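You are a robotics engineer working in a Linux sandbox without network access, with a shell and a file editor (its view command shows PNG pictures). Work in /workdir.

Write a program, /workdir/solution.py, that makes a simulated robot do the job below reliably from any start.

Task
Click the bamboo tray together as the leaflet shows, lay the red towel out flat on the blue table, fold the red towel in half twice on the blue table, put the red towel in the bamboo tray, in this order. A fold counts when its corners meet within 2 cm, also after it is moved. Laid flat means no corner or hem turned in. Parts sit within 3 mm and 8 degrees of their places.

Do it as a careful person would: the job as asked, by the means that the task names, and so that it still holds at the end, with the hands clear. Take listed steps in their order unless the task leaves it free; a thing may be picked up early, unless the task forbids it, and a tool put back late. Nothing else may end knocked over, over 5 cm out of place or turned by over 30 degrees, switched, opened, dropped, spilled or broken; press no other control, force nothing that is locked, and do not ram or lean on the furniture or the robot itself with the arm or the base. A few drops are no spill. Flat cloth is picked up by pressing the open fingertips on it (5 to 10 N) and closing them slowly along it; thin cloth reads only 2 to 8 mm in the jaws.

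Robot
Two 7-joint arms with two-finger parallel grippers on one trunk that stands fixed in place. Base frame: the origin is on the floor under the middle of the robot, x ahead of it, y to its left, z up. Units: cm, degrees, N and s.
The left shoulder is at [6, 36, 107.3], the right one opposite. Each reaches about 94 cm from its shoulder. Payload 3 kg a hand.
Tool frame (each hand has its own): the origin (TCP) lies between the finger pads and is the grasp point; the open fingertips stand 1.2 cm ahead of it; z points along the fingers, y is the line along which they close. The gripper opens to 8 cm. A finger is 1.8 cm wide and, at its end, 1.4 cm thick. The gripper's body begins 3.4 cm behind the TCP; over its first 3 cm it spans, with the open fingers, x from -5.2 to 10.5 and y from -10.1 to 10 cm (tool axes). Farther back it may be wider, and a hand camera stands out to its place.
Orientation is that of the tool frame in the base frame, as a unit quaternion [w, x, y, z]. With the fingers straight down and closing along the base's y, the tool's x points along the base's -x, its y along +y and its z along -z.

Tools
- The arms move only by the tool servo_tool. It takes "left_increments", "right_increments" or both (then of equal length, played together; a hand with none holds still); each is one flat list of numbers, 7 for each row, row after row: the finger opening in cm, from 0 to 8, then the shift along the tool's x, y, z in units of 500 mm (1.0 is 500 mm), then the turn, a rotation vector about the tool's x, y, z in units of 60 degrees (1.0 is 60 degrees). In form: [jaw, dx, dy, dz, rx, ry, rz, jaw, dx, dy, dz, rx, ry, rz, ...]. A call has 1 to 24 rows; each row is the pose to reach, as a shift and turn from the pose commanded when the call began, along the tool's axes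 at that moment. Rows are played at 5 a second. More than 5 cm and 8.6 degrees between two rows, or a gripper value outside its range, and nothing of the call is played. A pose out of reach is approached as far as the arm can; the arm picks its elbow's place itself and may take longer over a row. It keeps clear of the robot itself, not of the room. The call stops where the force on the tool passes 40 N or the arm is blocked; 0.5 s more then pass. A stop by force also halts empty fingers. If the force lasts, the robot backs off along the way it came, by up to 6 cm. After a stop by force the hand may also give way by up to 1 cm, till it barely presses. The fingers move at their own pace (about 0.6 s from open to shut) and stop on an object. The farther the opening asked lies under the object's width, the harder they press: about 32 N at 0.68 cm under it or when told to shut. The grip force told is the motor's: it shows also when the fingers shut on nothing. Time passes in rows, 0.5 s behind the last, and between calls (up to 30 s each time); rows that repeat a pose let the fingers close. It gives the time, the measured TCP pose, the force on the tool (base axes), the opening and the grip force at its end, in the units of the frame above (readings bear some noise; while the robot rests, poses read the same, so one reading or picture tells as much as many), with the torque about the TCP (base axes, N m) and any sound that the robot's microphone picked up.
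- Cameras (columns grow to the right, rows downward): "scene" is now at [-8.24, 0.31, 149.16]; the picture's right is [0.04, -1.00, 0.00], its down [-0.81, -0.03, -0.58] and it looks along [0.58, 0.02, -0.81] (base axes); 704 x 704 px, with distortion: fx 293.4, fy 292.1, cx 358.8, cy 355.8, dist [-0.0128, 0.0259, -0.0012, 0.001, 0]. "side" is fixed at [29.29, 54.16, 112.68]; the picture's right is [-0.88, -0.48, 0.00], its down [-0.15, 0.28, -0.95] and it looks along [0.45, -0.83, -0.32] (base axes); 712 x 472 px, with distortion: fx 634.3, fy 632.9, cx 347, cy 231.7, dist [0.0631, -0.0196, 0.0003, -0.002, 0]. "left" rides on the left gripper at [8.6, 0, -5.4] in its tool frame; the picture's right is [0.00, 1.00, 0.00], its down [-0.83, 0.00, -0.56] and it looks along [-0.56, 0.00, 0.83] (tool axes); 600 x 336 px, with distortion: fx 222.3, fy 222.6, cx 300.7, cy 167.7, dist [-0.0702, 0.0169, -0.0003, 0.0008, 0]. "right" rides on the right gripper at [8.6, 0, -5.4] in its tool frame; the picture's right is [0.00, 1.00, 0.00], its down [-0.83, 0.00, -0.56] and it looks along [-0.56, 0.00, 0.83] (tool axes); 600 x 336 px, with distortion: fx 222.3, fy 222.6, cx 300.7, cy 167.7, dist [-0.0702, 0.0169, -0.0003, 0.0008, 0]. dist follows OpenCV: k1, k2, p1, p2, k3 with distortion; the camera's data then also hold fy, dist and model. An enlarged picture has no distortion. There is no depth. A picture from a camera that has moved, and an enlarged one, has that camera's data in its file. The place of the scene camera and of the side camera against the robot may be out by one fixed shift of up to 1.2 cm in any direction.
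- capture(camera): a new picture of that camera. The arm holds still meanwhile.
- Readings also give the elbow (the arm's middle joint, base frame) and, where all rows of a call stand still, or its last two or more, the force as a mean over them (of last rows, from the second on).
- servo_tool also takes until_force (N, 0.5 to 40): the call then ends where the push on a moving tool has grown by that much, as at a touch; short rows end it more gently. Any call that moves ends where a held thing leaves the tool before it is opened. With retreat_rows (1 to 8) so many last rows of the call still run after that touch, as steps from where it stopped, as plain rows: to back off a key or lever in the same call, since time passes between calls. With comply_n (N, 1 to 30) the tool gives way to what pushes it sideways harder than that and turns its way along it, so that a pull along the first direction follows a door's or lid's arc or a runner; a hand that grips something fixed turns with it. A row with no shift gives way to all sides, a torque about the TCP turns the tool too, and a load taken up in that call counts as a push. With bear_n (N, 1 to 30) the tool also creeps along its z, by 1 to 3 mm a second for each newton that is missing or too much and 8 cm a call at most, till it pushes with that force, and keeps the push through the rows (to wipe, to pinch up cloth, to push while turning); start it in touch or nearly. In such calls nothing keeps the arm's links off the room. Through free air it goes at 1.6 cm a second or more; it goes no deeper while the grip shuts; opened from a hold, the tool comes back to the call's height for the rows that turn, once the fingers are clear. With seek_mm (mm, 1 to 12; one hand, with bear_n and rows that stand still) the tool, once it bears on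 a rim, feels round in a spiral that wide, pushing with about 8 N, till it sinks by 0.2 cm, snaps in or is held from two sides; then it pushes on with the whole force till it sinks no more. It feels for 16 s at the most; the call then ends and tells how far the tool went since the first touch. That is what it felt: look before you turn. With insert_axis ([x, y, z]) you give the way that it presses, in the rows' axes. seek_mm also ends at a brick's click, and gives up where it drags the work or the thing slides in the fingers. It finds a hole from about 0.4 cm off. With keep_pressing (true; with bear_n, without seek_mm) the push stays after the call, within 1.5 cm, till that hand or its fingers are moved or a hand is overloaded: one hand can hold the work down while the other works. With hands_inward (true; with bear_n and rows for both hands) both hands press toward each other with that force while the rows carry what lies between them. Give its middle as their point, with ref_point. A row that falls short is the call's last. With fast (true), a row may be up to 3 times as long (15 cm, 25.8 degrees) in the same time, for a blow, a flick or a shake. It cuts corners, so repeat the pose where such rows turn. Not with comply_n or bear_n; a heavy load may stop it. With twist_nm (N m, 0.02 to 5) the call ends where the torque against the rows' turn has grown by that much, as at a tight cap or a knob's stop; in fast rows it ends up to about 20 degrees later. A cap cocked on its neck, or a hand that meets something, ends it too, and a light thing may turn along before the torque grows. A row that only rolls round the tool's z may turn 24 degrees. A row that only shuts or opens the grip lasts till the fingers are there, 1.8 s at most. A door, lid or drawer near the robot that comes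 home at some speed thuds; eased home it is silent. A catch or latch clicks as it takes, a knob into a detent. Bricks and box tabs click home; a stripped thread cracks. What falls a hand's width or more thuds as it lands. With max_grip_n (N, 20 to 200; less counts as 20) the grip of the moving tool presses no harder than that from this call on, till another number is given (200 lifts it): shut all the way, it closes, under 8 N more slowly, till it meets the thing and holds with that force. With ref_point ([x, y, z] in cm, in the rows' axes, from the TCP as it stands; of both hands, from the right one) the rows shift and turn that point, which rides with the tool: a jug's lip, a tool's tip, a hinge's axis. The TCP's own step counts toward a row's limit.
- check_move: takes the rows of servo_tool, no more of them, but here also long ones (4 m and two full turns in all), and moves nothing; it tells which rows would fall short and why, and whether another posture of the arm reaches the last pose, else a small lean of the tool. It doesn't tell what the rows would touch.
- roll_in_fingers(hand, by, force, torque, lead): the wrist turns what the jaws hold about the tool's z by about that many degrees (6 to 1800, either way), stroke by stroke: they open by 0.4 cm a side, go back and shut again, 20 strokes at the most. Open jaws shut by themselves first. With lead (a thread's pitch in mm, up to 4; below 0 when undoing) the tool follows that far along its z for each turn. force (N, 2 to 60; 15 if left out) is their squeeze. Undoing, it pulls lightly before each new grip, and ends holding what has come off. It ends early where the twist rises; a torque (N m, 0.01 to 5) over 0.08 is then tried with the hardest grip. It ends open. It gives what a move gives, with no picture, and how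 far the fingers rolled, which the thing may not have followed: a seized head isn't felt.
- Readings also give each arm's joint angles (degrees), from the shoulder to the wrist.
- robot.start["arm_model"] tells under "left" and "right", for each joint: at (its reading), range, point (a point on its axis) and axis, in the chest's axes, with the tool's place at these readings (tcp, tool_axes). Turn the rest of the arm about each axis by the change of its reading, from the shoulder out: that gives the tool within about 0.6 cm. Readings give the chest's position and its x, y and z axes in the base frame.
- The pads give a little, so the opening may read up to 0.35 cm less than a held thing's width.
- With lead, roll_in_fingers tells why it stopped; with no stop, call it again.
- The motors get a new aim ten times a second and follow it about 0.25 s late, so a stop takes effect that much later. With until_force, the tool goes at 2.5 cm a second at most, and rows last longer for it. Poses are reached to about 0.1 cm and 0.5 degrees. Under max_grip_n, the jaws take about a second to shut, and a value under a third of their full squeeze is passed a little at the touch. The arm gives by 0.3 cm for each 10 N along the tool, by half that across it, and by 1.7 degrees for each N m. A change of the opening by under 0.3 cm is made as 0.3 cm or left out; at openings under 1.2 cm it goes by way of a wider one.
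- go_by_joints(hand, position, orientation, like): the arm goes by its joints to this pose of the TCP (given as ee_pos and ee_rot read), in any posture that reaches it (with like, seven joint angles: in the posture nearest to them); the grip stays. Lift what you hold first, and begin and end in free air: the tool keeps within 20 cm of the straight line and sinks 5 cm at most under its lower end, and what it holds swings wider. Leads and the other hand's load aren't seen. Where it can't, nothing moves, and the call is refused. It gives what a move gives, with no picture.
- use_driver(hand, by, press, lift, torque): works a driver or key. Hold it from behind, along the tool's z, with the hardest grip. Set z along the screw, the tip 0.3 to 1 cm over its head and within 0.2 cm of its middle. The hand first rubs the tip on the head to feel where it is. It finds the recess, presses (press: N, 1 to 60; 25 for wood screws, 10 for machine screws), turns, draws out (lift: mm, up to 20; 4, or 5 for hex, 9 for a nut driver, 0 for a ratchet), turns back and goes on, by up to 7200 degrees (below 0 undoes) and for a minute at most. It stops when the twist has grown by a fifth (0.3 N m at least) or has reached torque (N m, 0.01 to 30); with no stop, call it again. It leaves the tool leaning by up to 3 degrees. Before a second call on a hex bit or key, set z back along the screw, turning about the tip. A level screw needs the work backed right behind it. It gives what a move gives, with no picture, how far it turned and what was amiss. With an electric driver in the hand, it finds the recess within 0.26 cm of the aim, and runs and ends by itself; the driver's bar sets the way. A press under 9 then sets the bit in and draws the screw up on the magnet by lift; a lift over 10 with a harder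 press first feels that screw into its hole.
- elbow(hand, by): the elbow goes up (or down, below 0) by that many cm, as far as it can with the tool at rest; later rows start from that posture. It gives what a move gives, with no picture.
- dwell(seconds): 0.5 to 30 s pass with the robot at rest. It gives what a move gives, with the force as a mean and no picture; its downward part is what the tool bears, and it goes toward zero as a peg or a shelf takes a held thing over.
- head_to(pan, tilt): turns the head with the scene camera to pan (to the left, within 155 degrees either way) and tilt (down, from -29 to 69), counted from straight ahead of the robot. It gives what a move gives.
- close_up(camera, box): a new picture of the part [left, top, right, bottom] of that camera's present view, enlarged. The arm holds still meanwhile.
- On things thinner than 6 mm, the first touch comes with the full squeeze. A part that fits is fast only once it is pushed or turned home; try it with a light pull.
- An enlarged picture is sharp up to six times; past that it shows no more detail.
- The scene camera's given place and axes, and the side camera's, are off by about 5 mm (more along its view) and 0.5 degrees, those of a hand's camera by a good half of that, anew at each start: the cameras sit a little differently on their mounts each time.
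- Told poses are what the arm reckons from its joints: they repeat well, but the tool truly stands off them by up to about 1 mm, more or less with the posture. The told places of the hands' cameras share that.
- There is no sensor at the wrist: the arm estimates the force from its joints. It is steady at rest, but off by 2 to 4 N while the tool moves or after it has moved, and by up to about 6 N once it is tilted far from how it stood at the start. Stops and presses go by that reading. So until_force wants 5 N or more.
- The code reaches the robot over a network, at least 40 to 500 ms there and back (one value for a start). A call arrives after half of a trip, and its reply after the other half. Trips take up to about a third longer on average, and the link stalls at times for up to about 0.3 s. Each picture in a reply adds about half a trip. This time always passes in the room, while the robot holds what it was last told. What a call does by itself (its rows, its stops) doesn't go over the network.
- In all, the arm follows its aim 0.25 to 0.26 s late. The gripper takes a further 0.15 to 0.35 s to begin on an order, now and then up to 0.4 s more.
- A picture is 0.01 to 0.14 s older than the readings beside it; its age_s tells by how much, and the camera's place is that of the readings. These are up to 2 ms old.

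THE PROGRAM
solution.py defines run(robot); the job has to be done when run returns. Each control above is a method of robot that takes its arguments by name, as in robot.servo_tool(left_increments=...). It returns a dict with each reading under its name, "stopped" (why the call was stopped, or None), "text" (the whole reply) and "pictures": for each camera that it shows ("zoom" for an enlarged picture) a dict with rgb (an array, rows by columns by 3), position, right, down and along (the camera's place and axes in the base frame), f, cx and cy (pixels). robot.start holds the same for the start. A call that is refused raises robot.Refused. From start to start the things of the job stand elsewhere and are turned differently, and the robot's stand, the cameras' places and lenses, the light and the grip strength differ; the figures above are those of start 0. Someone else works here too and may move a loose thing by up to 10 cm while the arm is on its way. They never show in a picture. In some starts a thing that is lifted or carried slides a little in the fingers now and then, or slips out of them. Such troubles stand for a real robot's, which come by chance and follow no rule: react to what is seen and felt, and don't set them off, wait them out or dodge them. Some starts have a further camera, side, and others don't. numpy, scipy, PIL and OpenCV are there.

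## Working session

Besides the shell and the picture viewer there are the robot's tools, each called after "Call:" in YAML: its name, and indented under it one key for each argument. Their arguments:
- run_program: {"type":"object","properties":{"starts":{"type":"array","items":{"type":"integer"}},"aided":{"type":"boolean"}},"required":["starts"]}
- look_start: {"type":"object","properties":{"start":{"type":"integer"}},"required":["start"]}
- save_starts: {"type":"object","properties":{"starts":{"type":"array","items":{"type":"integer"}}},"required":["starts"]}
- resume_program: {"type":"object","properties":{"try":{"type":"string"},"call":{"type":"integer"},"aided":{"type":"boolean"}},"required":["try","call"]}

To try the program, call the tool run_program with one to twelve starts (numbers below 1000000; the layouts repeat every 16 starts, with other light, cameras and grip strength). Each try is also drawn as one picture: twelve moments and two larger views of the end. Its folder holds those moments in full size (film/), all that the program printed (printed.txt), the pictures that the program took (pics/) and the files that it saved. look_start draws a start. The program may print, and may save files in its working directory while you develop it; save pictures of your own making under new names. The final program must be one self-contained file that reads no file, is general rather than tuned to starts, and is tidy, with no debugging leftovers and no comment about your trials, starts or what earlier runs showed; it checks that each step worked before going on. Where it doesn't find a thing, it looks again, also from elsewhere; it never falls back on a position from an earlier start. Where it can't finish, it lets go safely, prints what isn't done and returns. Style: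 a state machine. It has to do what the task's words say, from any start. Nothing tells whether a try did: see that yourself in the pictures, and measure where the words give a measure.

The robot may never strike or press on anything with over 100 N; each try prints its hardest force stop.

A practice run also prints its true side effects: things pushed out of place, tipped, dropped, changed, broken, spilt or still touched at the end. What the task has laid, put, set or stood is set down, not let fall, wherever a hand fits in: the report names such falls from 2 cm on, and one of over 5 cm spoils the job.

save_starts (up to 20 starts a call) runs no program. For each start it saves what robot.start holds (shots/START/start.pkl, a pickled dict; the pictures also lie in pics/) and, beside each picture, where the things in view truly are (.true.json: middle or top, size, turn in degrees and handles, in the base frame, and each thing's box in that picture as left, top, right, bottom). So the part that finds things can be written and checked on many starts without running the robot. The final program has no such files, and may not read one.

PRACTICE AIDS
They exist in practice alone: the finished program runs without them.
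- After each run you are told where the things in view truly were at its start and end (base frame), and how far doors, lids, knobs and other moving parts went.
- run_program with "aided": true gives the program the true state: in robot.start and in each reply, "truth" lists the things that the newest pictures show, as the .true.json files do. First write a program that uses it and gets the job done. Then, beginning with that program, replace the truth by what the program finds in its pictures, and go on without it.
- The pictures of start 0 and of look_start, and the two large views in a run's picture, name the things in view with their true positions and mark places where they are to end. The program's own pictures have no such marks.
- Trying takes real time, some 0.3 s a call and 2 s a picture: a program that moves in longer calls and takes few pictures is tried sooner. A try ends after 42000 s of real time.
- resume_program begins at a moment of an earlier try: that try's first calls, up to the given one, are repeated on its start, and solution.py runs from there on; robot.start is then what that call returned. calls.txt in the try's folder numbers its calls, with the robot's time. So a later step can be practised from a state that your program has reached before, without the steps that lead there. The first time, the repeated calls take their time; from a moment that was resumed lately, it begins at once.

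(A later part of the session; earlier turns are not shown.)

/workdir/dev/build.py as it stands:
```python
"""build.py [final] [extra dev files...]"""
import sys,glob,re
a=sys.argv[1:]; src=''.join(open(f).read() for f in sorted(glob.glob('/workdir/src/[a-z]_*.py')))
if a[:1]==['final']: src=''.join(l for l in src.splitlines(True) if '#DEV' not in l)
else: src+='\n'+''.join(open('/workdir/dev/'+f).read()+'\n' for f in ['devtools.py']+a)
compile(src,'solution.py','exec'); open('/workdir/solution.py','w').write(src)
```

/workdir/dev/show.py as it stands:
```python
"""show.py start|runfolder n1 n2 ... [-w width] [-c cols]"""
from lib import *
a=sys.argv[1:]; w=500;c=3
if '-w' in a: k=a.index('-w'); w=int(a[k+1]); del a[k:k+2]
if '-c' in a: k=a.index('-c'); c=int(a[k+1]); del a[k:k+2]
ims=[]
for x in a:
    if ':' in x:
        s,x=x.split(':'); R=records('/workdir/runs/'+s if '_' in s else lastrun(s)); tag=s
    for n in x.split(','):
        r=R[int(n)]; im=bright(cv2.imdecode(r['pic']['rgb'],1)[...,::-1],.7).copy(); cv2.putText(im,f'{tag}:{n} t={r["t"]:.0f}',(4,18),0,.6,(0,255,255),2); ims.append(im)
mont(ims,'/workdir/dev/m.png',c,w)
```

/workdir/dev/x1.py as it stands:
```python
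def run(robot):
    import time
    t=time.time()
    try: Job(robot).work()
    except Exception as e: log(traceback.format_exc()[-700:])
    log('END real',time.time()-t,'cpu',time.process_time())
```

```bash
cd /workdir; sed -n '/CLOTH begins/,$p' runs/022_start0/log.txt | cut -c1-300 | head -70
```

```text
 478.9 CLOTH begins
 482.1   towel 55 0.99 [47.35 35.2  49.91 33.27] [4.94 0.94 1.75 1.38] 1.05
 482.1    seen [53.61 49.75 47.86  2.75 82.86 -1.   86.86 48.75] true [48.0, 2.1, 74.1, 83.0, -1.4, 74.1, 87.2, 48.3, 74.1, 54.2, 51.5, 73.9] 75.70 1.00
 482.1 == drag 4
 482.1    option 0.40 Hold([52.92 25.98 74.7 ] way 83 span 42.4 (90, 90) lean [-0.  0.])
 493.4   tugged [(array([51.35, 42.55, 74.2 ]), array([1.7, 1. , 9.6])), (array([50.5 , -0.13, 74.15]), array([-0.4,  2.6, 10.5]))]
 497.1   towel 56 1.01 [49.01 35.5  49.25 34.  ] [3.5  0.5  1.25 3.19] 0.92
 497.1    seen [49.36 46.25 48.36 -2.75 83.86 -2.5  83.36 46.75] true [48.4, -3.3, 74.1, 83.9, -3.0, 74.1, 83.7, 46.6, 74.1, 49.3, 46.4, 74.1] 75.00 1.00
 497.1   slack [ 0.12  0.4   0.14 -0.36 -0.61  0.38] 0
 497.1 == fold 4
 497.1   crease Hold([66.49 21.94 74.95] way 1 span 31.3 (180, 180) lean [-19.    -0.21]) bow 0.25
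 508.3   pinch [('left', array([82.58, 21.99, 74.47]), 0.24), ('right', array([51.35, 21.85, 74.4 ]), 0.24)]
 530.8   elbow left [-2.7, 21.29, 135.1] [-49.5, -44.8, 20.7, 155.3, 16.2, 68.4, -40.7]
 533.2      ! joints [] [] [('left', [34.99, 50.02, 107.97], [6, -48, -28, 155, -22, 71, -6]), ('right', [34.88, -49.95, 107.91], [17, -53, -37, 154, -30, 75, 2])]
 533.2   towel 57 0.51 [24.5  36.25 24.31 34.75] [3.75 2.5  5.62 3.19] 1.12
 533.2    seen [48.11 22.5  48.36 -2.   84.61 -1.75 82.86 22.5 ] true [46.8, 21.8, 74.1, 82.3, 22.4, 74.1, 83.1, 22.3, 74.2, 47.8, 22.3, 74.2] 75.80 0.52 GAPS [35.5, 36.3, 0.8, 1.1, 34.5, 35.3]
 533.2   front edge [47.36 22.84 74.  ] [47.85 -1.97 74.  ] depth [36.03 36.53] front 45.11
 533.2 == draw_to_edge 4
 543.6   tugged [(array([47.95, 20.36, 74.29]), array([ 2.3, -1.1,  9.2])), (array([47.99,  0.89, 74.19]), array([ 3.4,  0.7, 10.1]))]
 547.6   towel 58 0.50 [24.27 35.51 24.31 32.76] [8.88 0.69 6.56 3.19] 0.85
 547.6    seen [45.86 23.   44.86 -1.25 80.36 -2.   78.61 22.25] true [42.9, 21.9, 73.0, 78.2, 22.1, 74.1, 78.9, 21.9, 74.2, 43.7, 22.4, 74.0] 75.70 0.53 GAPS [35.3, 36.0, 0.7, 1.4, 34.5, 35.2]
 547.6   front edge [43.17 22.86 74.  ] [43.41 -1.59 74.  ] depth [36.03 36.53] front 45.11
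 547.6 == fold_again 4
 553.2   posture left [ -23.   -3.   47.  158. -138.   23.   70.] [0.07 0.13]
 555.6      ! joints [] [] [('left', [42.57, 20.55, 87.11], [18, -2, 6, 158, -137, 24, 67]), ('right', [42.57, 0.67, 87.16], [125, 47, -72, 148, -22, -7, 1])]
 555.6   posture right [125.  47. -72. 148. -22.  -7.   1.] [0.04 0.17]
 560.3      ! joints [] [] [('left', [42.57, 20.54, 87.11], [18, -2, 6, 158, -137, 24, 67]), ('right', [42.6, 0.7, 87.17], [8, 17, 43, 139, -101, 43, 46])]
 566.7   clamped [(0.34, array([0.1, 0.1, 5.4])), (0.31, array([2.9, 0.5, 6.5]))] [45.3  20.54 74.81]
 566.7    peek 59 [array([45.3 , 20.54, 74.81]), array([45.37,  0.73, 74.82])] [43.2, 21.0, 76.9, 77.3, 22.3, 74.1, 78.2, 22.1, 74.2, 43.8, 21.7, 76.4] 77.00 0.52 GAPS [34.2, 35.1, 0.9, 1.0, 33.6, 34.5]
 577.8   out 60 2.04 [73.91 20.7  88.  ] tail [48.14 23.08 74.  ] [46.94 -1.75 74.  ] [73.3, 21.2, 91.0, 49.2, 22.9, 74.3, 48.7, 22.7, 74.1, 73.6, 21.8, 90.1] 91.00 0.39 GAPS [29.4, 29.9, 0.6, 1.1, 29.1, 29.6]
 582.9    peek 61 [array([51.62, 20.94, 75.89]), array([50.76,  1.23, 75.8 ])] [49.8, 21.5, 78.2, 49.1, 22.8, 74.3, 48.7, 22.7, 74.1, 50.4, 22.2, 77.6] 78.30 0.26 GAPS [4.2, 4.4, 0.5, 1.1, 3.6, 3.9]
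 591.6   elbow left [0.5, 16.8, 133.1] [-61.7, -49.6, 31.1, 154.7, 24.9, 72.1, -48.6]
 594.4      ! joints [] [] [('left', [35.02, 50.04, 107.98], [6, -48, -28, 155, -22, 71, -6]), ('right', [34.97, -50.01, 108.1], [-29, -42, 3, 155, 2, 67, -28])]
 594.4   towel 62 0.27 [23.86 19.01 24.8  18.31] [3.88 0.56 2.19 2.88] 1.18
 594.4    seen [49.11 22.5  46.86 -1.25 65.86 -0.75 67.36 24.  ] true [48.1, 22.2, 74.4, 49.2, 22.9, 74.3, 48.7, 22.7, 74.1, 49.1, 22.7, 74.6] 78.20 0.27 GAPS [1.3, 0.8, 0.6, 1.1, 0.4, 0.6]
 594.4   front edge [48.77 23.28 74.  ] [46.85 -1.75 74.  ] depth [18.59 19.37] front 45.11
 594.4 == draw_to_edge 4
 604.5   tugged [(array([47.96, 20.4 , 74.5 ]), array([ 2.4,  0.7, 10.6])), (array([48.05,  0.43, 74.43]), array([3. , 0.2, 9.2]))]
 609.0   towel 63 0.25 [24.38 18.79 24.75 16.1 ] [3.38 4.06 0.62 1.31] 2.03
 609.0    seen [45.61 23.   43.11 -1.25 61.86  0.   61.61 24.75] true [42.7, 21.7, 74.4, 43.8, 22.5, 74.3, 43.4, 22.3, 73.5, 43.7, 22.3, 74.5] 77.90 0.27 GAPS [1.4, 1.3, 0.9, 1.2, 0.3, 1.0]
 609.0   front edge [43.27 23.31 74.  ] [42.6  -1.75 74.  ] depth [18.59 19.37] front 45.11
 609.0 == stow 4
 609.0   tray in view 64 1.60 [ 0.03 -0.11 -0.11] err [-0.13 -0.27 -0.07] yaw -0.0 tilt 0/0.0
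 609.0   tray [ 59.64 -43.94  74.  ] -88.93 goal [ 59.61 -21.72  74.  ] False
 614.9   tray in view 65 1.38 [ 0.15 -0.01  0.13] err [-0.01 -0.16 -0.07] yaw 0.2 tilt 0/0.0
 629.5   tray in view 66 1.38 [ 0.3  -0.1   0.97] err [ 0.02 -0.18 -0.07] yaw -0.0 tilt 0/0.0
 632.8   towel 67 0.25 [24.38 18.78 25.   16.1 ] [3.12 3.75 0.19 1.31] 2.03
 632.8    seen [45.61 23.   43.11 -1.25 61.86 -0.25 61.61 24.75] true [42.7, 21.7, 74.4, 43.8, 22.5, 74.3, 43.4, 22.3, 73.5, 43.7, 22.3, 74.5] 77.90 0.27 GAPS [1.4, 1.3, 0.9, 1.2, 0.3, 1.0]
 632.8   front edge [43.27 23.31 74.  ] [42.7  -1.76 74.  ] depth [18.59 19.37] front 45.11
 632.8 == stow 4
 632.8   tray in view 68 1.61 [-0.2  -0.14 -0.19] err [-0.18 -0.32 -0.07] yaw -0.2 tilt 0/0.0
 632.8   tray [ 59.52 -22.02  74.  ] -89.03 goal [ 59.61 -21.72  74.  ] True
 640.6   posture left [  40.   -3.  -18.  159. -138.   25.   66.] [0.11 0.13]
 641.8      ! joints [] [] [('left', [42.61, 20.99, 87.11], [40, -3, -18, 158, -138, 25, 66]), ('right', [42.52, 0.56, 87.17], [37, 13, 12, 139, -99, 35, 48])]
 641.8   posture right [ 37.  13.  12. 139. -99.  35.  48.] [0.05 0.22]
 643.5      ! joints [] [] [('left', [42.6, 20.99, 87.12], [40, -3, -18, 159, -138, 25, 66]), ('right', [42.61, 0.53, 87.16], [7, 17, 43, 139, -101, 43, 46])]
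 650.0   clamped [(0.51, array([ 1.7,  1.8, 14.4])), (0.51, array([ 3.5, -0.8, 10.3]))] [45.46 20.95 75.02]
 650.0    peek 69 [array([45.46, 20.95, 75.02]), array([45.45,  0.61, 75.05])] [43.2, 21.1, 77.3, 44.1, 21.9, 76.2, 43.9, 21.7, 76.3, 43.8, 21.7, 76.8] 78.00 0.25 GAPS [1.6, 1.4, 0.3, 1.0, 0.7, 0.5]
 661.3    peek 70 [array([ 53.96, -11.96,  77.31]), array([ 54.54, -32.5 ,  77.35])] [53.2, -11.8, 80.5, 53.4, -11.0, 79.2, 53.3, -11.2, 79.3, 53.5, -11.2, 79.6] 80.50 0.21 GAPS [1.5, 1.3, 0.2, 1.1, 0.5, 0.4]
 665.5 == check_stowed 4
 669.0   elbow right [-1.29, -19.11, 134.31] [-55.3, -47.0, 26.2, 154.6, 19.8, 70.4, -43.5]
 670.7      ! joints [] [] [('left', [34.86, 49.93, 107.99], [25, -58, -42, 153, -36, 80, 7]), ('right', [35.06, -49.97, 107.94], [-26, -42, 1, 155, 0, 67, -26])]
 670.7   towel 71 0.27 [23.78 20.1  23.51 18.08] [2.56 1.19 6.12 3.75] 2.69
 670.7    seen [ 49.36 -11.    48.11 -34.75  68.11 -32.75  67.36  -9.25] true [49.3, -11.6, 75.0, 49.8, -11.0, 74.9, 49.1, -11.2, 74.7, 50.6, -11.0, 75.2] 78.10 0.27 GAPS [0.8, 0.5, 0.8, 1.4, 0.9, 1.6]
 670.7   within 1.00
 670.7 FINAL 72 [ 59.52 -22.02  74.  ] [49.3, -11.6, 75.0, 49.8, -11.0, 74.9, 49.1, -11.2, 74.7, 50.6, -11.0, 75.2] 78.10 0.27 GAPS [0.8, 0.5, 0.8, 1.4, 0.9, 1.6]
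 670.7 END real 2525.46 cpu 50.66
```

```bash
cd /workdir; for s in 7 4 11 6; do echo == $s; sed -n '/CLOTH begins/,$p' runs/022_start$s/log.txt | grep -E "towel [0-9]|seen|hold H|pinch|stretched|from above|==" | cut -c1-230 | head -24; done
```

```text
== 7
 299.7   towel 38 0.23 [19.28 20.37 17.11 15.75] [ 6.5   1.31 13.   15.19] 0.48
 299.7    seen [51.67 25.   50.67  5.75 70.92  8.   67.42 24.75] true [49.6, 25.2, 76.2, 51.1, 5.4, 74.1, 70.0, 7.7, 74.5, 70.1, 21.8, 74.1] 80.20 0.23
 299.7 == spread 4
 303.8   from above [51.17 24.75 49.67  5.   69.17  5.5  72.67 18.5 ] [ 2.31  0.5  16.12  0.12]
 306.6   hold Hold([61.59 20.47 74.93] way -16 span 16.0 (90, 270) lean [ -4.19 -14.4 ]) A
 321.5   pinch [('right', array([54.01, 22.94, 74.72]), 0.65)]
 332.6   pinch [('left', array([69.45, 18.47, 74.53]), 0.0)]
 338.6   pinch [('left', array([69.39, 18.38, 74.54]), 0.19)]
 348.5   stretched 35.43 0.19 0.23 [ 2.8 -5.1  1.2] [ 1.1  4.7 -1.3]
 370.4   towel 41 0.63 [36.5  32.9  47.11 13.86] [17.12  5.38  3.88  2.62] 0.41
 370.4    seen [ 35.67  23.    41.67 -13.    73.92  -6.5   46.42  31.75] true [52.3, -8.5, 74.6, 73.5, -6.6, 74.2, 46.0, 31.8, 74.1, 53.6, 15.8, 74.3] 77.10 0.64
 370.4 == spread 4
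 370.4   hold Hold([59.2  11.92 74.7 ] way 126 span 40.7 (90, 90) lean [-0. -0.]) B
 386.4   pinch [('left', array([48.71, 26.6 , 74.2 ]), 0.27), ('right', array([69.82, -2.6 , 74.18]), 0.27)]
 393.1   stretched 39.36 0.23 0.23 [ 1.9 -4.5 -1.2] [ 0.9  3.8 -1.7]
 411.1   towel 43 1.00 [48.5  35.5  49.27 34.01] [2.38 0.81 1.31 2.  ] 0.90
 411.1    seen [ 38.67  33.75  38.42 -14.75  73.92 -14.5   72.67  34.75] true [38.4, -15.3, 74.1, 73.1, -14.7, 74.5, 72.6, 34.7, 74.1, 38.2, 33.8, 74.1] 74.80 0.99
 411.1 == smooth 4
 424.4   towel 44 1.00 [48.5  35.26 48.51 34.51] [3.25 0.12 2.12 1.94] 0.50
 424.4    seen [ 38.67  33.5   38.67 -15.    73.92 -14.25  73.17  34.25] true [38.5, -15.5, 74.1, 73.5, -14.6, 74.1, 72.8, 34.5, 74.1, 38.3, 33.8, 74.1] 74.90 0.99
 424.4 == fold 4
 435.4   pinch [('left', array([72.12,  9.9 , 74.5 ]), 0.23), ('right', array([41.22,  9.45, 74.48]), 0.23)]
 454.3   towel 45 0.53 [25.35 35.51 24.47 34.4 ] [8.12 2.25 3.25 2.44] 1.06
 454.3    seen [ 36.67  12.    38.92 -13.25  74.17  -9.    70.92  15.25] true [33.6, 8.2, 73.6, 68.2, 15.3, 74.1, 70.8, 15.2, 74.1, 35.8, 11.8, 74.1] 75.90 0.54 GAPS [35.3, 37.9, 2.6, 4.2, 32.6, 35.2]
== 4
 269.5   towel 34 0.24 [19.79 20.37 17.02 16.02] [ 5.25  2.25 13.62 14.56] 0.79
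 269.5    seen [52.   30.5  50.75 10.75 71.   13.   68.   29.75] true [49.6, 30.2, 76.2, 51.1, 10.4, 74.1, 70.0, 12.7, 74.5, 70.1, 26.8, 74.1] 80.20 0.23
 269.5 == spread 4
 273.9   from above [50.75 30.   49.25 10.75 68.5  10.75 71.75 23.75] [ 1.25  0.44 14.31  4.69]
 276.4   hold Hold([60.91 25.72 75.02] way -17 span 15.5 (90, 270) lean [ -5.99 -20.13]) A
 291.1   pinch [('right', array([53.82, 28.33, 74.72]), 0.66)]
 306.8   pinch [('left', array([68.53, 23.81, 74.47]), 0.43)]
 316.5   stretched 35.29 0.21 0.33 [-0.7 -0.7 -0.4] [-1.1  0.6 -1.9]
 342.1   towel 37 0.61 [40.29 33.93 43.57 12.5 ] [7.25 0.25 3.56 8.25] 1.37
 342.1    seen [ 38.    26.    39.75 -14.25  73.    -7.5   50.    29.5 ] true [44.1, -5.1, 74.1, 72.6, -7.2, 74.2, 44.5, 27.4, 74.1, 55.3, 11.3, 74.3] 77.70 0.61
 342.1 == spread 4
 342.1   hold Hold([60.49 10.37 74.7 ] way 122 span 37.2 (90, 90) lean [-0. -0.]) B
 353.0   pinch [('left', array([51.88, 24.16, 74.17]), 0.17), ('right', array([69.26, -3.39, 74.2 ]), 0.18)]
 359.6   stretched 36.02 0.17 0.17 [ 0.1 -0.7  0.1] [-2.4  3.2  1.2]
 376.5   towel 39 0.97 [46.02 35.54 47.33 34.38] [1.62 0.94 1.12 7.81] 0.87
 376.5    seen [ 38.    33.5   39.5  -12.5   75.   -10.75  72.25  36.5 ] true [39.3, -12.9, 74.1, 74.5, -10.9, 74.3, 71.9, 36.5, 74.1, 37.4, 33.6, 74.1] 75.80 0.97
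 376.5 == spread 4
 376.5   hold Hold([39.95 10.54 74.7 ] way 92 span 39.6 (90, 90) lean [-0. -0.]) A
 386.6   pinch [('left', array([39.46, 28.06, 74.18]), 0.23), ('right', array([40.56, -7.06, 74.21]), 0.23)]
 393.0   stretched 37.76 0.25 0.23 [ 0.4 -1.9  0.4] [-4.3  2.5 -1.4]
 408.2   towel 41 0.87 [41.25 34.5  41.78 32.5 ] [ 9.    2.31  1.   22.12] 0.66
 408.2    seen [ 39.25  29.75  38.75 -11.5   73.25 -12.    71.75  29.75] true [38.5, -11.6, 74.1, 72.6, -12.2, 74.3, 66.0, 34.5, 74.1, 42.5, 26.6, 74.1] 77.60 0.86
 408.2 == spread 4
 408.2   hold Hold([71.31  8.83 74.7 ] way 92 span 35.4 (90, 90) lean [-0. -0.]) B
== 11
 273.8   towel 34 0.24 [19.81 20.37 17.02 15.77] [ 5.56  2.88 14.06 13.06] 0.95
 273.8    seen [57.13 30.5  55.63 10.75 75.88 13.   72.88 29.75] true [54.6, 30.2, 76.2, 56.1, 10.4, 74.1, 75.0, 12.7, 74.5, 75.1, 26.8, 74.1] 80.20 0.23
 273.8 == spread 4
 277.7   from above [56.13 30.   54.88 10.25 74.13 11.   77.63 23.75] [ 1.25  0.81 17.62  0.62]
 280.4   hold Hold([56.7  20.05 74.7 ] way 86 span 13.4 (90, 90) lean [-0.  0.]) A
 291.3   pinch [('right', array([56.31, 13.45, 74.48]), 0.27)]
 307.1   pinch [('left', array([57.22, 26.73, 74.37]), 0.46)]
 313.8   stretched 31.26 0.27 0.27 [ 1.3 -2.9 -1. ] [-1.8  2.8  1.2]
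 329.5   towel 37 0.60 [31.85 38.77 25.54 29.05] [3.62 7.69 4.81 2.31] 1.04
 329.5    seen [42.13 25.5  44.63 -6.25 80.38  8.75 70.38 32.25] true [61.5, 19.8, 74.1, 46.2, -2.7, 74.1, 80.6, 8.9, 74.1, 63.1, 31.0, 74.1] 77.40 0.61
 329.5 == spread 4
 329.5   hold Hold([62.04  2.36 74.93] way 23 span 32.4 (90, 90) lean [-5.8  13.83]) B
 345.2   pinch [('left', array([75.09,  7.42, 74.42]), 0.31), ('right', array([49.35, -3.1 , 74.61]), 0.28)]
 351.0   stretched 28.60 0.31 0.27 [ 0.  -0.6  0.5] [-1.2  2.1  0. ]
 372.6   towel 39 0.74 [36.67 32.39 35.02 34.53] [ 0.88  1.38 10.62  5.38] 1.18
 372.6    seen [45.13 28.75 48.63 -7.75 80.88 -4.75 79.63 30.25] true [45.9, 3.7, 74.1, 68.5, -2.9, 74.1, 79.8, 30.0, 74.1, 44.7, 28.8, 74.1] 76.90 0.74
 372.6 == spread 4
 372.6   hold Hold([48.07 10.61 74.7 ] way 95 span 30.3 (90, 90) lean [-0. -0.]) A
 387.7   pinch [('left', array([46.94, 23.34, 74.21]), 0.27), ('right', array([49.37, -2.07, 74.32]), 0.36)]
 393.2   stretched 26.05 0.27 0.36 [ 0.8 -0.5  0.1] [-1.2  0.1 -0.1]
 408.9   towel 41 0.69 [33.26 33.31 36.5  32.27] [2.12 2.62 4.06 5.06] 1.06
 408.9    seen [42.63 29.75 41.88 -3.5  74.88 -8.   74.88 28.5 ] true [44.0, 6.8, 74.1, 72.7, -1.2, 74.1, 74.6, 28.8, 74.1, 42.1, 29.8, 74.1] 77.70 0.69
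 408.9 == spread 4
 408.9   hold Hold([73.68 10.25 74.82] way 90 span 30.1 (90, 90) lean [-8.  0.]) B
== 6
 324.0   towel 36 0.24 [19.58 18.76 13.53 21.6 ] [ 6.    1.94 16.19  5.5 ] 0.93
 324.0    seen [57.06 25.5  55.31  6.   74.06  6.5  77.81 19.5 ] true [54.6, 25.2, 76.2, 56.1, 5.4, 74.1, 75.0, 7.8, 74.5, 75.1, 21.8, 74.1] 80.20 0.23
 324.0 == spread 4
 328.2   from above [56.31 25.25 55.06  5.75 74.31  6.5  77.81 19.  ] [ 2.69  0.94 16.38  0.06]
 331.2   hold Hold([56.88 15.42 74.7 ] way 86 span 13.1 (90, 90) lean [-0.  0.]) A
 348.9   pinch [('right', array([56.63,  8.99, 74.48]), 0.85)]
 360.0   pinch [('left', array([57.41, 21.88, 74.28]), 0.2)]
 367.7   stretched 33.78 0.20 0.44 [-2.  -2.3 -1.3] [ 0.1  1.2 -0.6]
 390.1   towel 39 0.60 [33.99 39.79 29.7  23.26] [ 5.94  7.94  3.81 13.06] 1.67
 390.1    seen [ 40.81  22.5   44.81 -11.25  79.06   9.    61.56  33.  ] true [61.0, 12.8, 74.1, 44.6, -11.3, 74.1, 78.8, 8.7, 74.1, 59.6, 31.8, 74.1] 78.90 0.62
 390.1 == spread 4
 390.1   hold Hold([44.    5.77 74.7 ] way 97 span 27.6 (90, 90) lean [-0. -0.]) A
 406.7   pinch [('left', array([42.77, 17.23, 74.29]), 1.05), ('right', array([45.41, -5.63, 74.42]), 0.71)]
 414.5   stretched 29.14 0.85 0.68 [ 0.7 -0.4 -1.7] [ 1.   1.8 -0.5]
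 431.0   towel 41 0.59 [33.39 37.9  24.61 28.99] [10.06  0.69  6.31  9.5 ] 0.56
 431.0    seen [43.06 25.   46.06 -8.25 80.06  8.5  71.31 31.5 ] true [61.4, 16.6, 74.1, 48.2, -9.1, 74.1, 80.2, 8.8, 74.1, 63.0, 25.1, 75.2] 77.50 0.60
 431.0 == spread 4
 431.0   hold Hold([57.45 27.08 74.82] way 13 span 22.6 (90, 270) lean [ 1.79 -7.8 ]) A
 442.8   pinch [('right', array([46.55, 24.84, 74.37]), 0.0)]
 450.5   pinch [('right', array([46.54, 24.82, 74.4 ]), 0.27)]
 461.1   pinch [('left', array([68.49, 29.74, 74.27]), 0.0)]
 466.9   pinch [('left', array([68.51, 29.72, 74.26]), 0.0)]
 472.8   pinch [('left', array([68.44, 29.69, 74.26]), 0.0)]
 474.5 == recover 4
```

```bash
cd /workdir/dev; python3 show.py 022_start7:39,41 022_start11:35,37,39 022_start4:41 022_start5:48 022_start6:39,41 -w 560 -c 3
```

```text
(no output)
```

View /workdir/dev/m.png

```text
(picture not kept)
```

```bash
cd /workdir; for s in 7 4 11 6 13 15 9; do echo == $s; sed -n '/CLOTH begins/,$p' runs/022_start$s/log.txt | grep -E "towel [0-9]|  hold H|stretched|== (smooth|drag|fold|recover)" | sed -E 's/lean.*\]\)//; s/\[ *-?[0-9.]+ +-?[0-9.]+ +-?[0-9.]+\] \[.*\]$//' | cut -c1-110 | awk '{$1=""; printf "%s |", $0; if ($2=="towel") print ""}' | cut -c1-220| head -12; echo; done
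```

```text
== 7
 towel 38 0.23 [19.28 20.37 17.11 15.75] [ 6.5 1.31 13. 15.19] 0.48 |
 hold Hold([61.59 20.47 74.93] way -16 span 16.0 (90, 270) A | stretched 35.43 0.19 0.23 | towel 41 0.63 [36.5 32.9 47.11 13.86] [17.12 5.38 3.88 2.62] 0.41 |
 hold Hold([59.2 11.92 74.7 ] way 126 span 40.7 (90, 90) B | stretched 39.36 0.23 0.23 | towel 43 1.00 [48.5 35.5 49.27 34.01] [2.38 0.81 1.31 2. ] 0.90 |
 == smooth 4 | towel 44 1.00 [48.5 35.26 48.51 34.51] [3.25 0.12 2.12 1.94] 0.50 |
 == fold 4 | towel 45 0.53 [25.35 35.51 24.47 34.4 ] [8.12 2.25 3.25 2.44] 1.06 |
 towel 46 0.53 [25.75 34.79 24.3 33.25] [11.75 1.19 4.38 3. ] 0.85 |
 towel 47 0.52 [25.5 35.03 24.3 33.25] [11.62 0.88 4.12 3.06] 0.76 |
 towel 48 0.52 [25.51 35.01 24.53 33. ] [8.56 1.75 4.25 2.88] 1.00 |
 == fold_again 4 | towel 52 0.33 [26.04 20.06 30.25 18.52] [0.25 1.44 1.19 2.12] 1.27 |
 hold Hold([55.1 -3.12 74.7 ] way 90 span 24.4 (90, 90) B | == recover 4 | towel 55 0.33 [25.79 20.47 29.75 18.53] [2.19 1.5 1.19 2. ] 1.48 |
 hold Hold([54.97 -3. 74.7 ] way 90 span 24.6 (90, 90) B | stretched 46.38 0.23 0.11 | towel 58 0.69 [43.01 32.28 49.26 19.01] [11.81 1.62 6.75 1.44] 1.70 |
 hold Hold([50.81 17.64 74.7 ] way 72 span 36.6 (90, 90) A | stretched 32.60 0.23 0.27 | towel 60 0.80 [41.27 33.5 43.16 28.54] [6.25 0.06 2.81 2.25] 1.03 |

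== 4
 towel 34 0.24 [19.79 20.37 17.02 16.02] [ 5.25 2.25 13.62 14.56] 0.79 |
 hold Hold([60.91 25.72 75.02] way -17 span 15.5 (90, 270) A | stretched 35.29 0.21 0.33 | towel 37 0.61 [40.29 33.93 43.57 12.5 ] [7.25 0.25 3.56 8.25] 1.37 |
 hold Hold([60.49 10.37 74.7 ] way 122 span 37.2 (90, 90) B | stretched 36.02 0.17 0.17 | towel 39 0.97 [46.02 35.54 47.33 34.38] [1.62 0.94 1.12 7.81] 0.87 |
 hold Hold([39.95 10.54 74.7 ] way 92 span 39.6 (90, 90) A | stretched 37.76 0.25 0.23 | towel 41 0.87 [41.25 34.5 41.78 32.5 ] [ 9. 2.31 1. 22.12] 0.66 |
 hold Hold([71.31 8.83 74.7 ] way 92 span 35.4 (90, 90) B | stretched 32.41 0.25 0.23 | towel 43 0.96 [45.25 35.52 47.01 34.63] [1.69 0.56 0.62 7.44] 1.00 |
 hold Hold([39.95 11.12 74.7 ] way 90 span 38.9 (90, 90) A | == recover 4 | towel 45 0.23 [18.56 16.05 14.77 18.66] [13.5 17.88 17.88 0.94] 0.58 |
 hold Hold([55.14 7.68 74.7 ] way 132 span 12.9 (90, 90) A | == recover 4 | == recover 4 | towel 48 0.21 [17. 17.02 14.9 18.34] [11.38 4.94 18.31 20.06] 1.07 |
 hold Hold([52.09 11.18 74.7 ] way 170 span 10.6 (270, 90) A | stretched 39.24 0.25 0.25 | towel 51 0.75 [48.25 32.85 48.7 22.19] [0.31 8.12 5.5 5.69] 2.50 |
 hold Hold([64.96 16.99 74.7 ] way 103 span 42.3 (90, 90) B | stretched 39.41 0.23 0.23 [-0.3 -2.3 -1. ] [-2.2 1.8 -2. ] | towel 53 1.01 [48.76 33.75 48.54 34.75] [1.81 2.12 4.25 6.94] 0.88 |
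 hold Hold([39.45 10.1 74.7 ] way 89 span 42.4 (90, 90) A | == recover 4 | towel 55 0.49 [38.55 11.67 33.01 33.88] [10.62 5.94 16.75 5.69] 3.83 |

== 11
 towel 34 0.24 [19.81 20.37 17.02 15.77] [ 5.56 2.88 14.06 13.06] 0.95 |
 hold Hold([56.7 20.05 74.7 ] way 86 span 13.4 (90, 90) A | stretched 31.26 0.27 0.27 [ 1.3 -2.9 -1. ] [-1.8 2.8 1.2] | towel 37 0.60 [31.85 38.77 25.54 29.05] [3.62 7.69 4.81 2.31] 1.04 |
 hold Hold([62.04 2.36 74.93] way 23 span 32.4 (90, 90) B | stretched 28.60 0.31 0.27 | towel 39 0.74 [36.67 32.39 35.02 34.53] [ 0.88 1.38 10.62 5.38] 1.18 |
 hold Hold([48.07 10.61 74.7 ] way 95 span 30.3 (90, 90) A | stretched 26.05 0.27 0.36 | towel 41 0.69 [33.26 33.31 36.5 32.27] [2.12 2.62 4.06 5.06] 1.06 |
 hold Hold([73.68 10.25 74.82] way 90 span 30.1 (90, 90) B | stretched 26.97 0.27 0.28 | towel 43 0.75 [36.32 33.84 34.77 34.76] [2.56 4.69 2.88 2.94] 0.11 |
 hold Hold([45.95 12.2 74.7 ] way 94 span 29.9 (90, 90) A | stretched 27.00 0.27 0.25 | towel 45 0.79 [37.54 31.76 39.51 32.52] [ 2.44 6.12 16.56 2.12] 1.01 |
 hold Hold([74.43 12.22 74.93] way 91 span 33.1 (90, 90) B | stretched 35.68 0.25 0.22 | towel 47 0.91 [44.76 36.15 41. 34.75] [2.06 1.69 1.75 2.56] 0.99 |
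 hold Hold([45.58 12.1 74.7 ] way 89 span 38.4 (90, 90) A | stretched 34.42 0.31 0.27 | towel 49 0.89 [41.3 35.59 41.97 33.39] [6.56 4. 5.62 4.06] 0.91 |
 hold Hold([76.31 15.25 75.02] way 96 span 35.6 (90, 90) B | stretched 30.26 0.25 0.20 | towel 51 0.86 [43.02 35.95 38.75 35. ] [5.38 2.12 0.31 3. ] 0.88 |
 hold Hold([44.2 11.72 74.7 ] way 88 span 36.6 (90, 90) A | stretched 32.92 0.27 0.48 | towel 53 0.89 [41.55 35. 42.5 33.52] [12.19 1.06 7.5 2.94] 0.39 |

== 6
 towel 36 0.24 [19.58 18.76 13.53 21.6 ] [ 6. 1.94 16.19 5.5 ] 0.93 |
 hold Hold([56.88 15.42 74.7 ] way 86 span 13.1 (90, 90) A | stretched 33.78 0.20 0.44 | towel 39 0.60 [33.99 39.79 29.7 23.26] [ 5.94 7.94 3.81 13.06] 1.67 |
 hold Hold([44. 5.77 74.7 ] way 97 span 27.6 (90, 90) A | stretched 29.14 0.85 0.68 | towel 41 0.59 [33.39 37.9 24.61 28.99] [10.06 0.69 6.31 9.5 ] 0.56 |
 hold Hold([57.45 27.08 74.82] way 13 span 22.6 (90, 270) A | == recover 4 | towel 43 0.49 [23.51 27.95 36. 25. ] [ 7.62 17. 1.75 7.12] 0.35 |
 hold Hold([56.61 8.23 74.7 ] way 52 span 29.6 (90, 90) B | stretched 28.39 0.24 0.24 | towel 45 0.77 [35.84 37.25 34.51 34.01] [2.88 3.75 7.31 3.88] 1.18 |
 hold Hold([44.51 15.29 74.7 ] way 86 span 29.4 (90, 90) A | stretched 27.13 0.24 0.31 | towel 47 0.78 [36.82 34.51 40.97 32.85] [4.44 1.5 0.81 4.38] 1.31 |
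 hold Hold([74.49 13.5 74.93] way 96 span 34.6 (90, 90) B | == recover 4 | towel 49 0.48 [29.96 34.9 23.28 22.37] [ 9.38 0.5 1.81 28. ] 0.72 |
 hold Hold([72.96 5.64 75.02] way 114 span 16.9 (90, 90) B | == recover 4 | towel 51 0.21 [19.68 16.63 19.64 17.86] [13.38 3.06 3.25 15.12] 2.68 |
 hold Hold([62.39 4.53 74.7 ] way 41 span 9.9 (90, 270) B | == recover 4 | towel 54 0.23 [23.07 20.18 18.53 18.14] [14.12 12.25 11.12 19. ] 2.17 |
 hold Hold([53.45 -4.55 74.7 ] way 38 span 14.1 (90, 270) B | == recover 4 |

== 13
 towel 39 0.24 [19.56 20.9 16.82 16.01] [ 6.62 1.44 13.81 13.31] 0.71 |
 hold Hold([57. 25.41 74.93] way 86 span 13.2 (90, 90) A | stretched 33.14 0.22 0.41 | towel 42 0.61 [35.22 40.46 29.6 24.01] [11.19 7.81 2.06 3. ] 0.45 |
 hold Hold([51.68 29.73 74.7 ] way 31 span 17.6 (90, 270) A | == recover 4 | == recover 4 | == recover 4 | == recover 4 | == recover 4 | == recover 4 | == recover 4 | == recover 4 | == recover 4 |

== 15
 towel 57 0.24 [19.26 20.13 17.02 16.5 ] [ 7.69 2.62 13.75 13.25] 0.21 |
 hold Hold([56.42 5.17 74.7 ] way 86 span 13.1 (90, 90) A | stretched 32.47 0.22 0.40 | towel 60 0.64 [33.88 40.36 27.83 25.85] [ 9.94 8.75 2.31 25.94] 2.26 |
 hold Hold([61.3 -0.05 74.93] way 27 span 34.0 (90, 90) B | stretched 30.85 0.22 0.58 | towel 62 0.79 [37.85 34.53 37.35 34.51] [1.94 1.62 3.44 4.31] 1.07 |
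 hold Hold([47.92 11.46 74.7 ] way 94 span 31.5 (90, 90) A | == recover 4 | towel 64 0.39 [17.85 28.88 25.5 24.25] [20.94 2.94 11. 5.56] 1.18 |
 hold Hold([54.89 21.62 74.7 ] way 78 span 11.3 (90, 90) A | == recover 4 | == recover 4 | towel 67 0.36 [21.25 24.01 22.32 28.39] [23.38 7.62 8.88 5. ] 4.10 |
 hold Hold([63.78 25.84 74.93] way 15 span 22.8 (90, 270) A | stretched 28.65 0.18 0.29 | towel 70 0.86 [34.07 40.36 35.76 41.77] [2.69 0.31 1.44 6.06] 2.88 |
 hold Hold([82.52 9.1 75.02] way 91 span 29.4 (90, 90) B | stretched 27.01 0.25 0.22 | towel 72 0.86 [33.53 42.54 34.76 39.93] [9.12 8.94 2.75 6.88] 0.79 |
 hold Hold([58.61 30.43 74.93] way -5 span 33.5 (90, 270) A | stretched 29.24 0.65 0.29 | towel 74 0.78 [39.26 33.62 40.02 35.96] [0.62 4.31 4.5 6.62] 2.96 |
 hold Hold([77.77 16.29 75.02] way 88 span 33.6 (90, 90) B | stretched 30.45 0.22 0.22 | towel 76 0.80 [39.78 36.37 35.75 35.01] [2.31 4.75 6.19 3.12] 1.80 |

== 9
 towel 54 0.24 [19.6 18. 14.31 21.6 ] [ 5.38 1.44 16.88 4.31] 0.62 |
 hold Hold([56.8 25.41 74.82] way 86 span 13.2 (90, 90) A | stretched 31.89 0.22 0.25 | towel 57 0.60 [34.73 39.81 22.81 29.71] [9.19 2.69 1.94 8.19] 0.71 |
 hold Hold([45.92 7.32 74.7 ] way 100 span 28.3 (90, 90) A | stretched 27.29 0.31 0.28 | towel 59 0.62 [34.79 36.14 25.21 30.65] [ 2.44 6.31 3.56 10.94] 0.67 |
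 hold Hold([59.49 30.06 75.02] way -6 span 24.2 (90, 270) A | stretched 29.29 0.14 0.20 | towel 61 0.61 [28.57 31.94 45.17 19.17] [ 8.38 0.5 20.75 3.75] 1.11 |
 hold Hold([67.87 13.17 74.93] way 112 span 38.8 (90, 90) B | stretched 36.16 0.25 0.22 | towel 63 0.97 [49.37 34.56 42.84 34.31] [1.19 0.69 6.75 5.12] 0.08 |
 hold Hold([46.8 9.71 74.7 ] way 94 span 43.0 (90, 90) A | stretched 39.63 0.25 0.22 | towel 65 0.95 [45.03 34.25 48.4 32.44] [9.12 4.75 1.25 6.06] 0.66 |
 hold Hold([75.04 14.78 74.93] way 94 span 42.0 (90, 90) B | stretched 39.59 0.25 0.25 | towel 67 1.01 [48.5 34.75 49. 34.51] [5.56 3.06 0.69 3.81] 0.91 |
 == fold 4 | towel 68 0.52 [24.25 37.25 24.41 34.75] [8.81 2.12 9.56 4.62] 1.34 |
 towel 69 0.51 [23.77 35.61 24.26 34.07] [6.06 0. 5.25 4.19] 0.63 |
 == fold_again 4 | towel 73 0.29 [23.88 19.26 25.37 19.26] [3.25 0.12 2.38 3.88] 0.35 |
 towel 74 0.28 [22.51 19.26 25.25 19.52] [4.94 0.31 1.19 3.56] 2.12 |
```

```bash
cd /workdir; cat dev/kin.py dev/dry.py; ls runs | sed 's/_start.*//' | uniq -c | tail -12
```

```text
import numpy as np,pickle
from scipy.spatial.transform import Rotation as Rot
class Arm:
    def __init__(s,m,chest):
        s.at=np.radians(m['at']); s.lim=np.radians(m['range']); s.P=np.array(m['point'])+chest; s.A=np.array(m['axis']); s.A/=np.linalg.norm(s.A,axis=1)[:,None]
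        s.tcp=np.array(m['tcp'])+chest; s.R=np.array(m['tool_axes']).T
    def fk(s,q):
        R=np.eye(3);t=np.zeros(3);P=[];A=[]
        for i in range(7):
            P.append(R@s.P[i]+t);A.append(R@s.A[i])
            Ri=Rot.from_rotvec(s.A[i]*(q[i]-s.at[i])).as_matrix()
            t=R@(s.P[i]-Ri@s.P[i])+t;R=R@Ri
        return R@s.tcp+t,R@s.R,np.array(P),np.array(A)
    def ik(s,p,R,q,it=60,center=0.0):
        q=q.copy()
        for k in range(it):
            pc,Rc,P,A=s.fk(q)
            e=np.r_[(p-pc)/30,Rot.from_matrix(R@Rc.T).as_rotvec()]
            if np.abs(e).max()<1e-3 and (center==0 or k>it//2): return q,True
            J=np.vstack([np.cross(A,pc-P).T/30,A.T])
            Ji=J.T@np.linalg.inv(J@J.T+1e-3*np.eye(6))
            dq=Ji@e
            if center:
                u=(q-s.lim.mean(1))/(np.ptp(s.lim,axis=1)/2); dq+=(np.eye(7)-Ji@J)@(-center*u**5)
            dq*=min(1,0.4/np.abs(dq).max())
            q=np.clip(q+dq,s.lim[:,0],s.lim[:,1])
        return q,np.abs(e).max()<3e-3
    def margin(s,q): return np.degrees(np.minimum(q-s.lim[:,0],s.lim[:,1]-q).min())
def arms(i=0):
    st=pickle.load(open(f'/workdir/shots/{i}/start.pkl','rb'))
    return {h:Arm(st['arm_model'][h],np.array(st['chest position'])) for h in('left','right')}
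"""dry run of the towel states with an ideal robot and drawn outlines"""
import sys,os,subprocess
subprocess.run(['python3','/workdir/dev/build.py','x1.py']); os.chdir('/tmp')
exec(open('/workdir/solution.py').read())
QUIET=len(sys.argv)>1
def log(*a):
    if not QUIET: print(*['%.2f'%x if isinstance(x,(float,np.floating)) else x for x in a])
def note(*a): pass
V.peeks=False
class Fake:
    class Refused(Exception): pass
    def __init__(s):
        s.P={h:hand_at((35,50*SIDE[h],108),180) for h in HANDS}; s.w={h:8 for h in HANDS}; s.t=0; s.start=s.read(); s.worst={}
    def read(s):
        r={'t':s.t,'stopped':None,'text':'','pictures':{}}
        for h in HANDS:
            r.update({h+'_ee_pos':spot(s.P[h]),h+'_ee_rot':np.roll(Rotation.from_matrix(s.P[h][:3,:3]).as_quat(),1),h+'_gripper_width':s.w[h] or .25,h+'_wrist_force':[0,0,0],h+'_elbow':[0,35*SIDE[h],130],h+'_joint angles':np.array([27,-42,0,155,0,67,26])*[SIDE[h],1,1,1,1,1,SIDE[h]]})
        return r
    def servo_tool(s,**k):
        for h in HANDS:
            if h+'_increments' not in k: continue
            rows=np.reshape(k[h+'_increments'],(-1,7)); assert len(rows)<=24; P0=prev=s.P[h]
            for row in rows:
                P=P0@motion(row[1:]*np.repeat([50,60],3)); assert np.all(apart(prev,P)<np.array([5,8.6])*(3 if k.get('fast') else 1)),apart(prev,P); prev=P
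                st=strain(h,P); low=carry(P,hand_shape(row[0]).prisms[0].corners)
                key=(STATE[0],h)
                if st>s.worst.get(key,(.3,))[0]: s.worst[key]=(round(st,1),spot(P).round(),round(winding(h,P)))
                g=gap(HAND,P,[(TOPBOX,shift(job.front,0,TOP))]) if P[2,3]<TOP+10 else 9
                if g<.5: print('   BODY',STATE[0],h,round(g,1),spot(P))
            s.P[h]=P; s.w[h]=rows[-1,0]
        s.t+=len(rows)*.2+.9
        if k.get('until_force')==5 and STATE[0]=='spread':
            m=(spot(s.P['left'])+spot(s.P['right']))/2
            for h in HANDS: s.P[h]=placed(s.P[h],m+SIDE[h]*20*Y)
        return s.read()
    def check_move(s,**k): return {'text':'every row is in reach'}
    def go_by_joints(s,hand,position,orientation,like=None):
        P=shift(*position); P[:3,:3]=Rotation.from_quat(np.roll(orientation,-1)).as_matrix(); s.P[hand]=P; return s.read()
HAND=Shape([box((-5.2,10.5),(-10.1,10.1),(-6.4,-3.4))],pitch=1); TOPBOX=Shape([box((0,70),(-60,60),(-2,0))],pitch=6)
class FV:
    n=0; truth=[]
    def __init__(s,poly): s.m=cv2.fillPoly(np.zeros((1200,1600),np.float32),[np.rint(s.project(np.array(poly))).astype(np.int32)],1)
    def project(s,p): return np.stack([800-p[...,1]*8,1100-p[...,0]*8],-1)
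    def colour(s,n): return s.m if n=='towel' else 1-s.m
def rect(x,y,dx,dy,yaw=0): return carry(shift(x,y,TOP)@turn(Z,yaw),[(-dx/2,dy/2,0),(-dx/2,-dy/2,0),(dx/2,-dy/2,0),(dx/2,dy/2,0)])
STATE=['']
for front,cy,first,lay in ((45.3,-15,'flat','A'),(30.3,-5,'turned','A'),(40.3,5,'heap','A'),(40.3,-15,'heap','B'),(35.3,0,'heap','B'),(45.3,-5,'heap','B'),(45.3,-5,'turned','B')):
    print('#####',front,cy,first,lay); V.lay=lay
    robot=Fake(); job=Job(robot); job.table=shift(front,cy,TOP); job.seated=[0,1,2,3]; job.calibrated=True; job.leaflet=shift(front+44,cy,TOP); job.tray=shift(front+14.5,job.middle-50,TOP)@turn(Z,90); m=job.middle
    poly=[{'flat':rect(front+23,cy+25,35.4,49.9,4),'turned':rect(front+23,cy+33,35.4,49.9,26),'heap':rect(front+24,cy+20,20,19)}[first]]
    job.eyes.scene=lambda x,y: FV(poly[0]); job.eyes.hand=lambda h: FV(poly[0]); job.follow_tray=lambda: None; job.slide_tray=lambda g: setattr(job,'tray',g)
    state=job.judge_towel; n=0
    while state and n<30:
        STATE[0]=name=state.__name__; n+=1
        if name!='judge_towel': print('==',name,round(robot.t))
        if name=='fold_again': poly[0]=rect(front+18,m,30,25)
        state=state()
        if name=='spread': poly[0]=rect(front+20,m+5,34,49.9)
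        if name in('smooth','drag'): poly[0]=rect(front+20,m+5,35.4,49.9)
        if name=='fold': poly[0]=rect(front+20.3,m,35.4,25,2)
        if name=='fold_again': poly[0]=rect(front+11.5,m,17.7,25)
        if name=='draw_to_edge': poly[0]=rect(front-1.9+17.7/job.folds,m,35.4/job.folds,25)
    print(round(robot.t),robot.worst)
      6 011
     12 012
     12 013
      3 014
      1 015
      1 016
     12 017
     12 018
      1 019
      2 020
     12 021
     12 022
```

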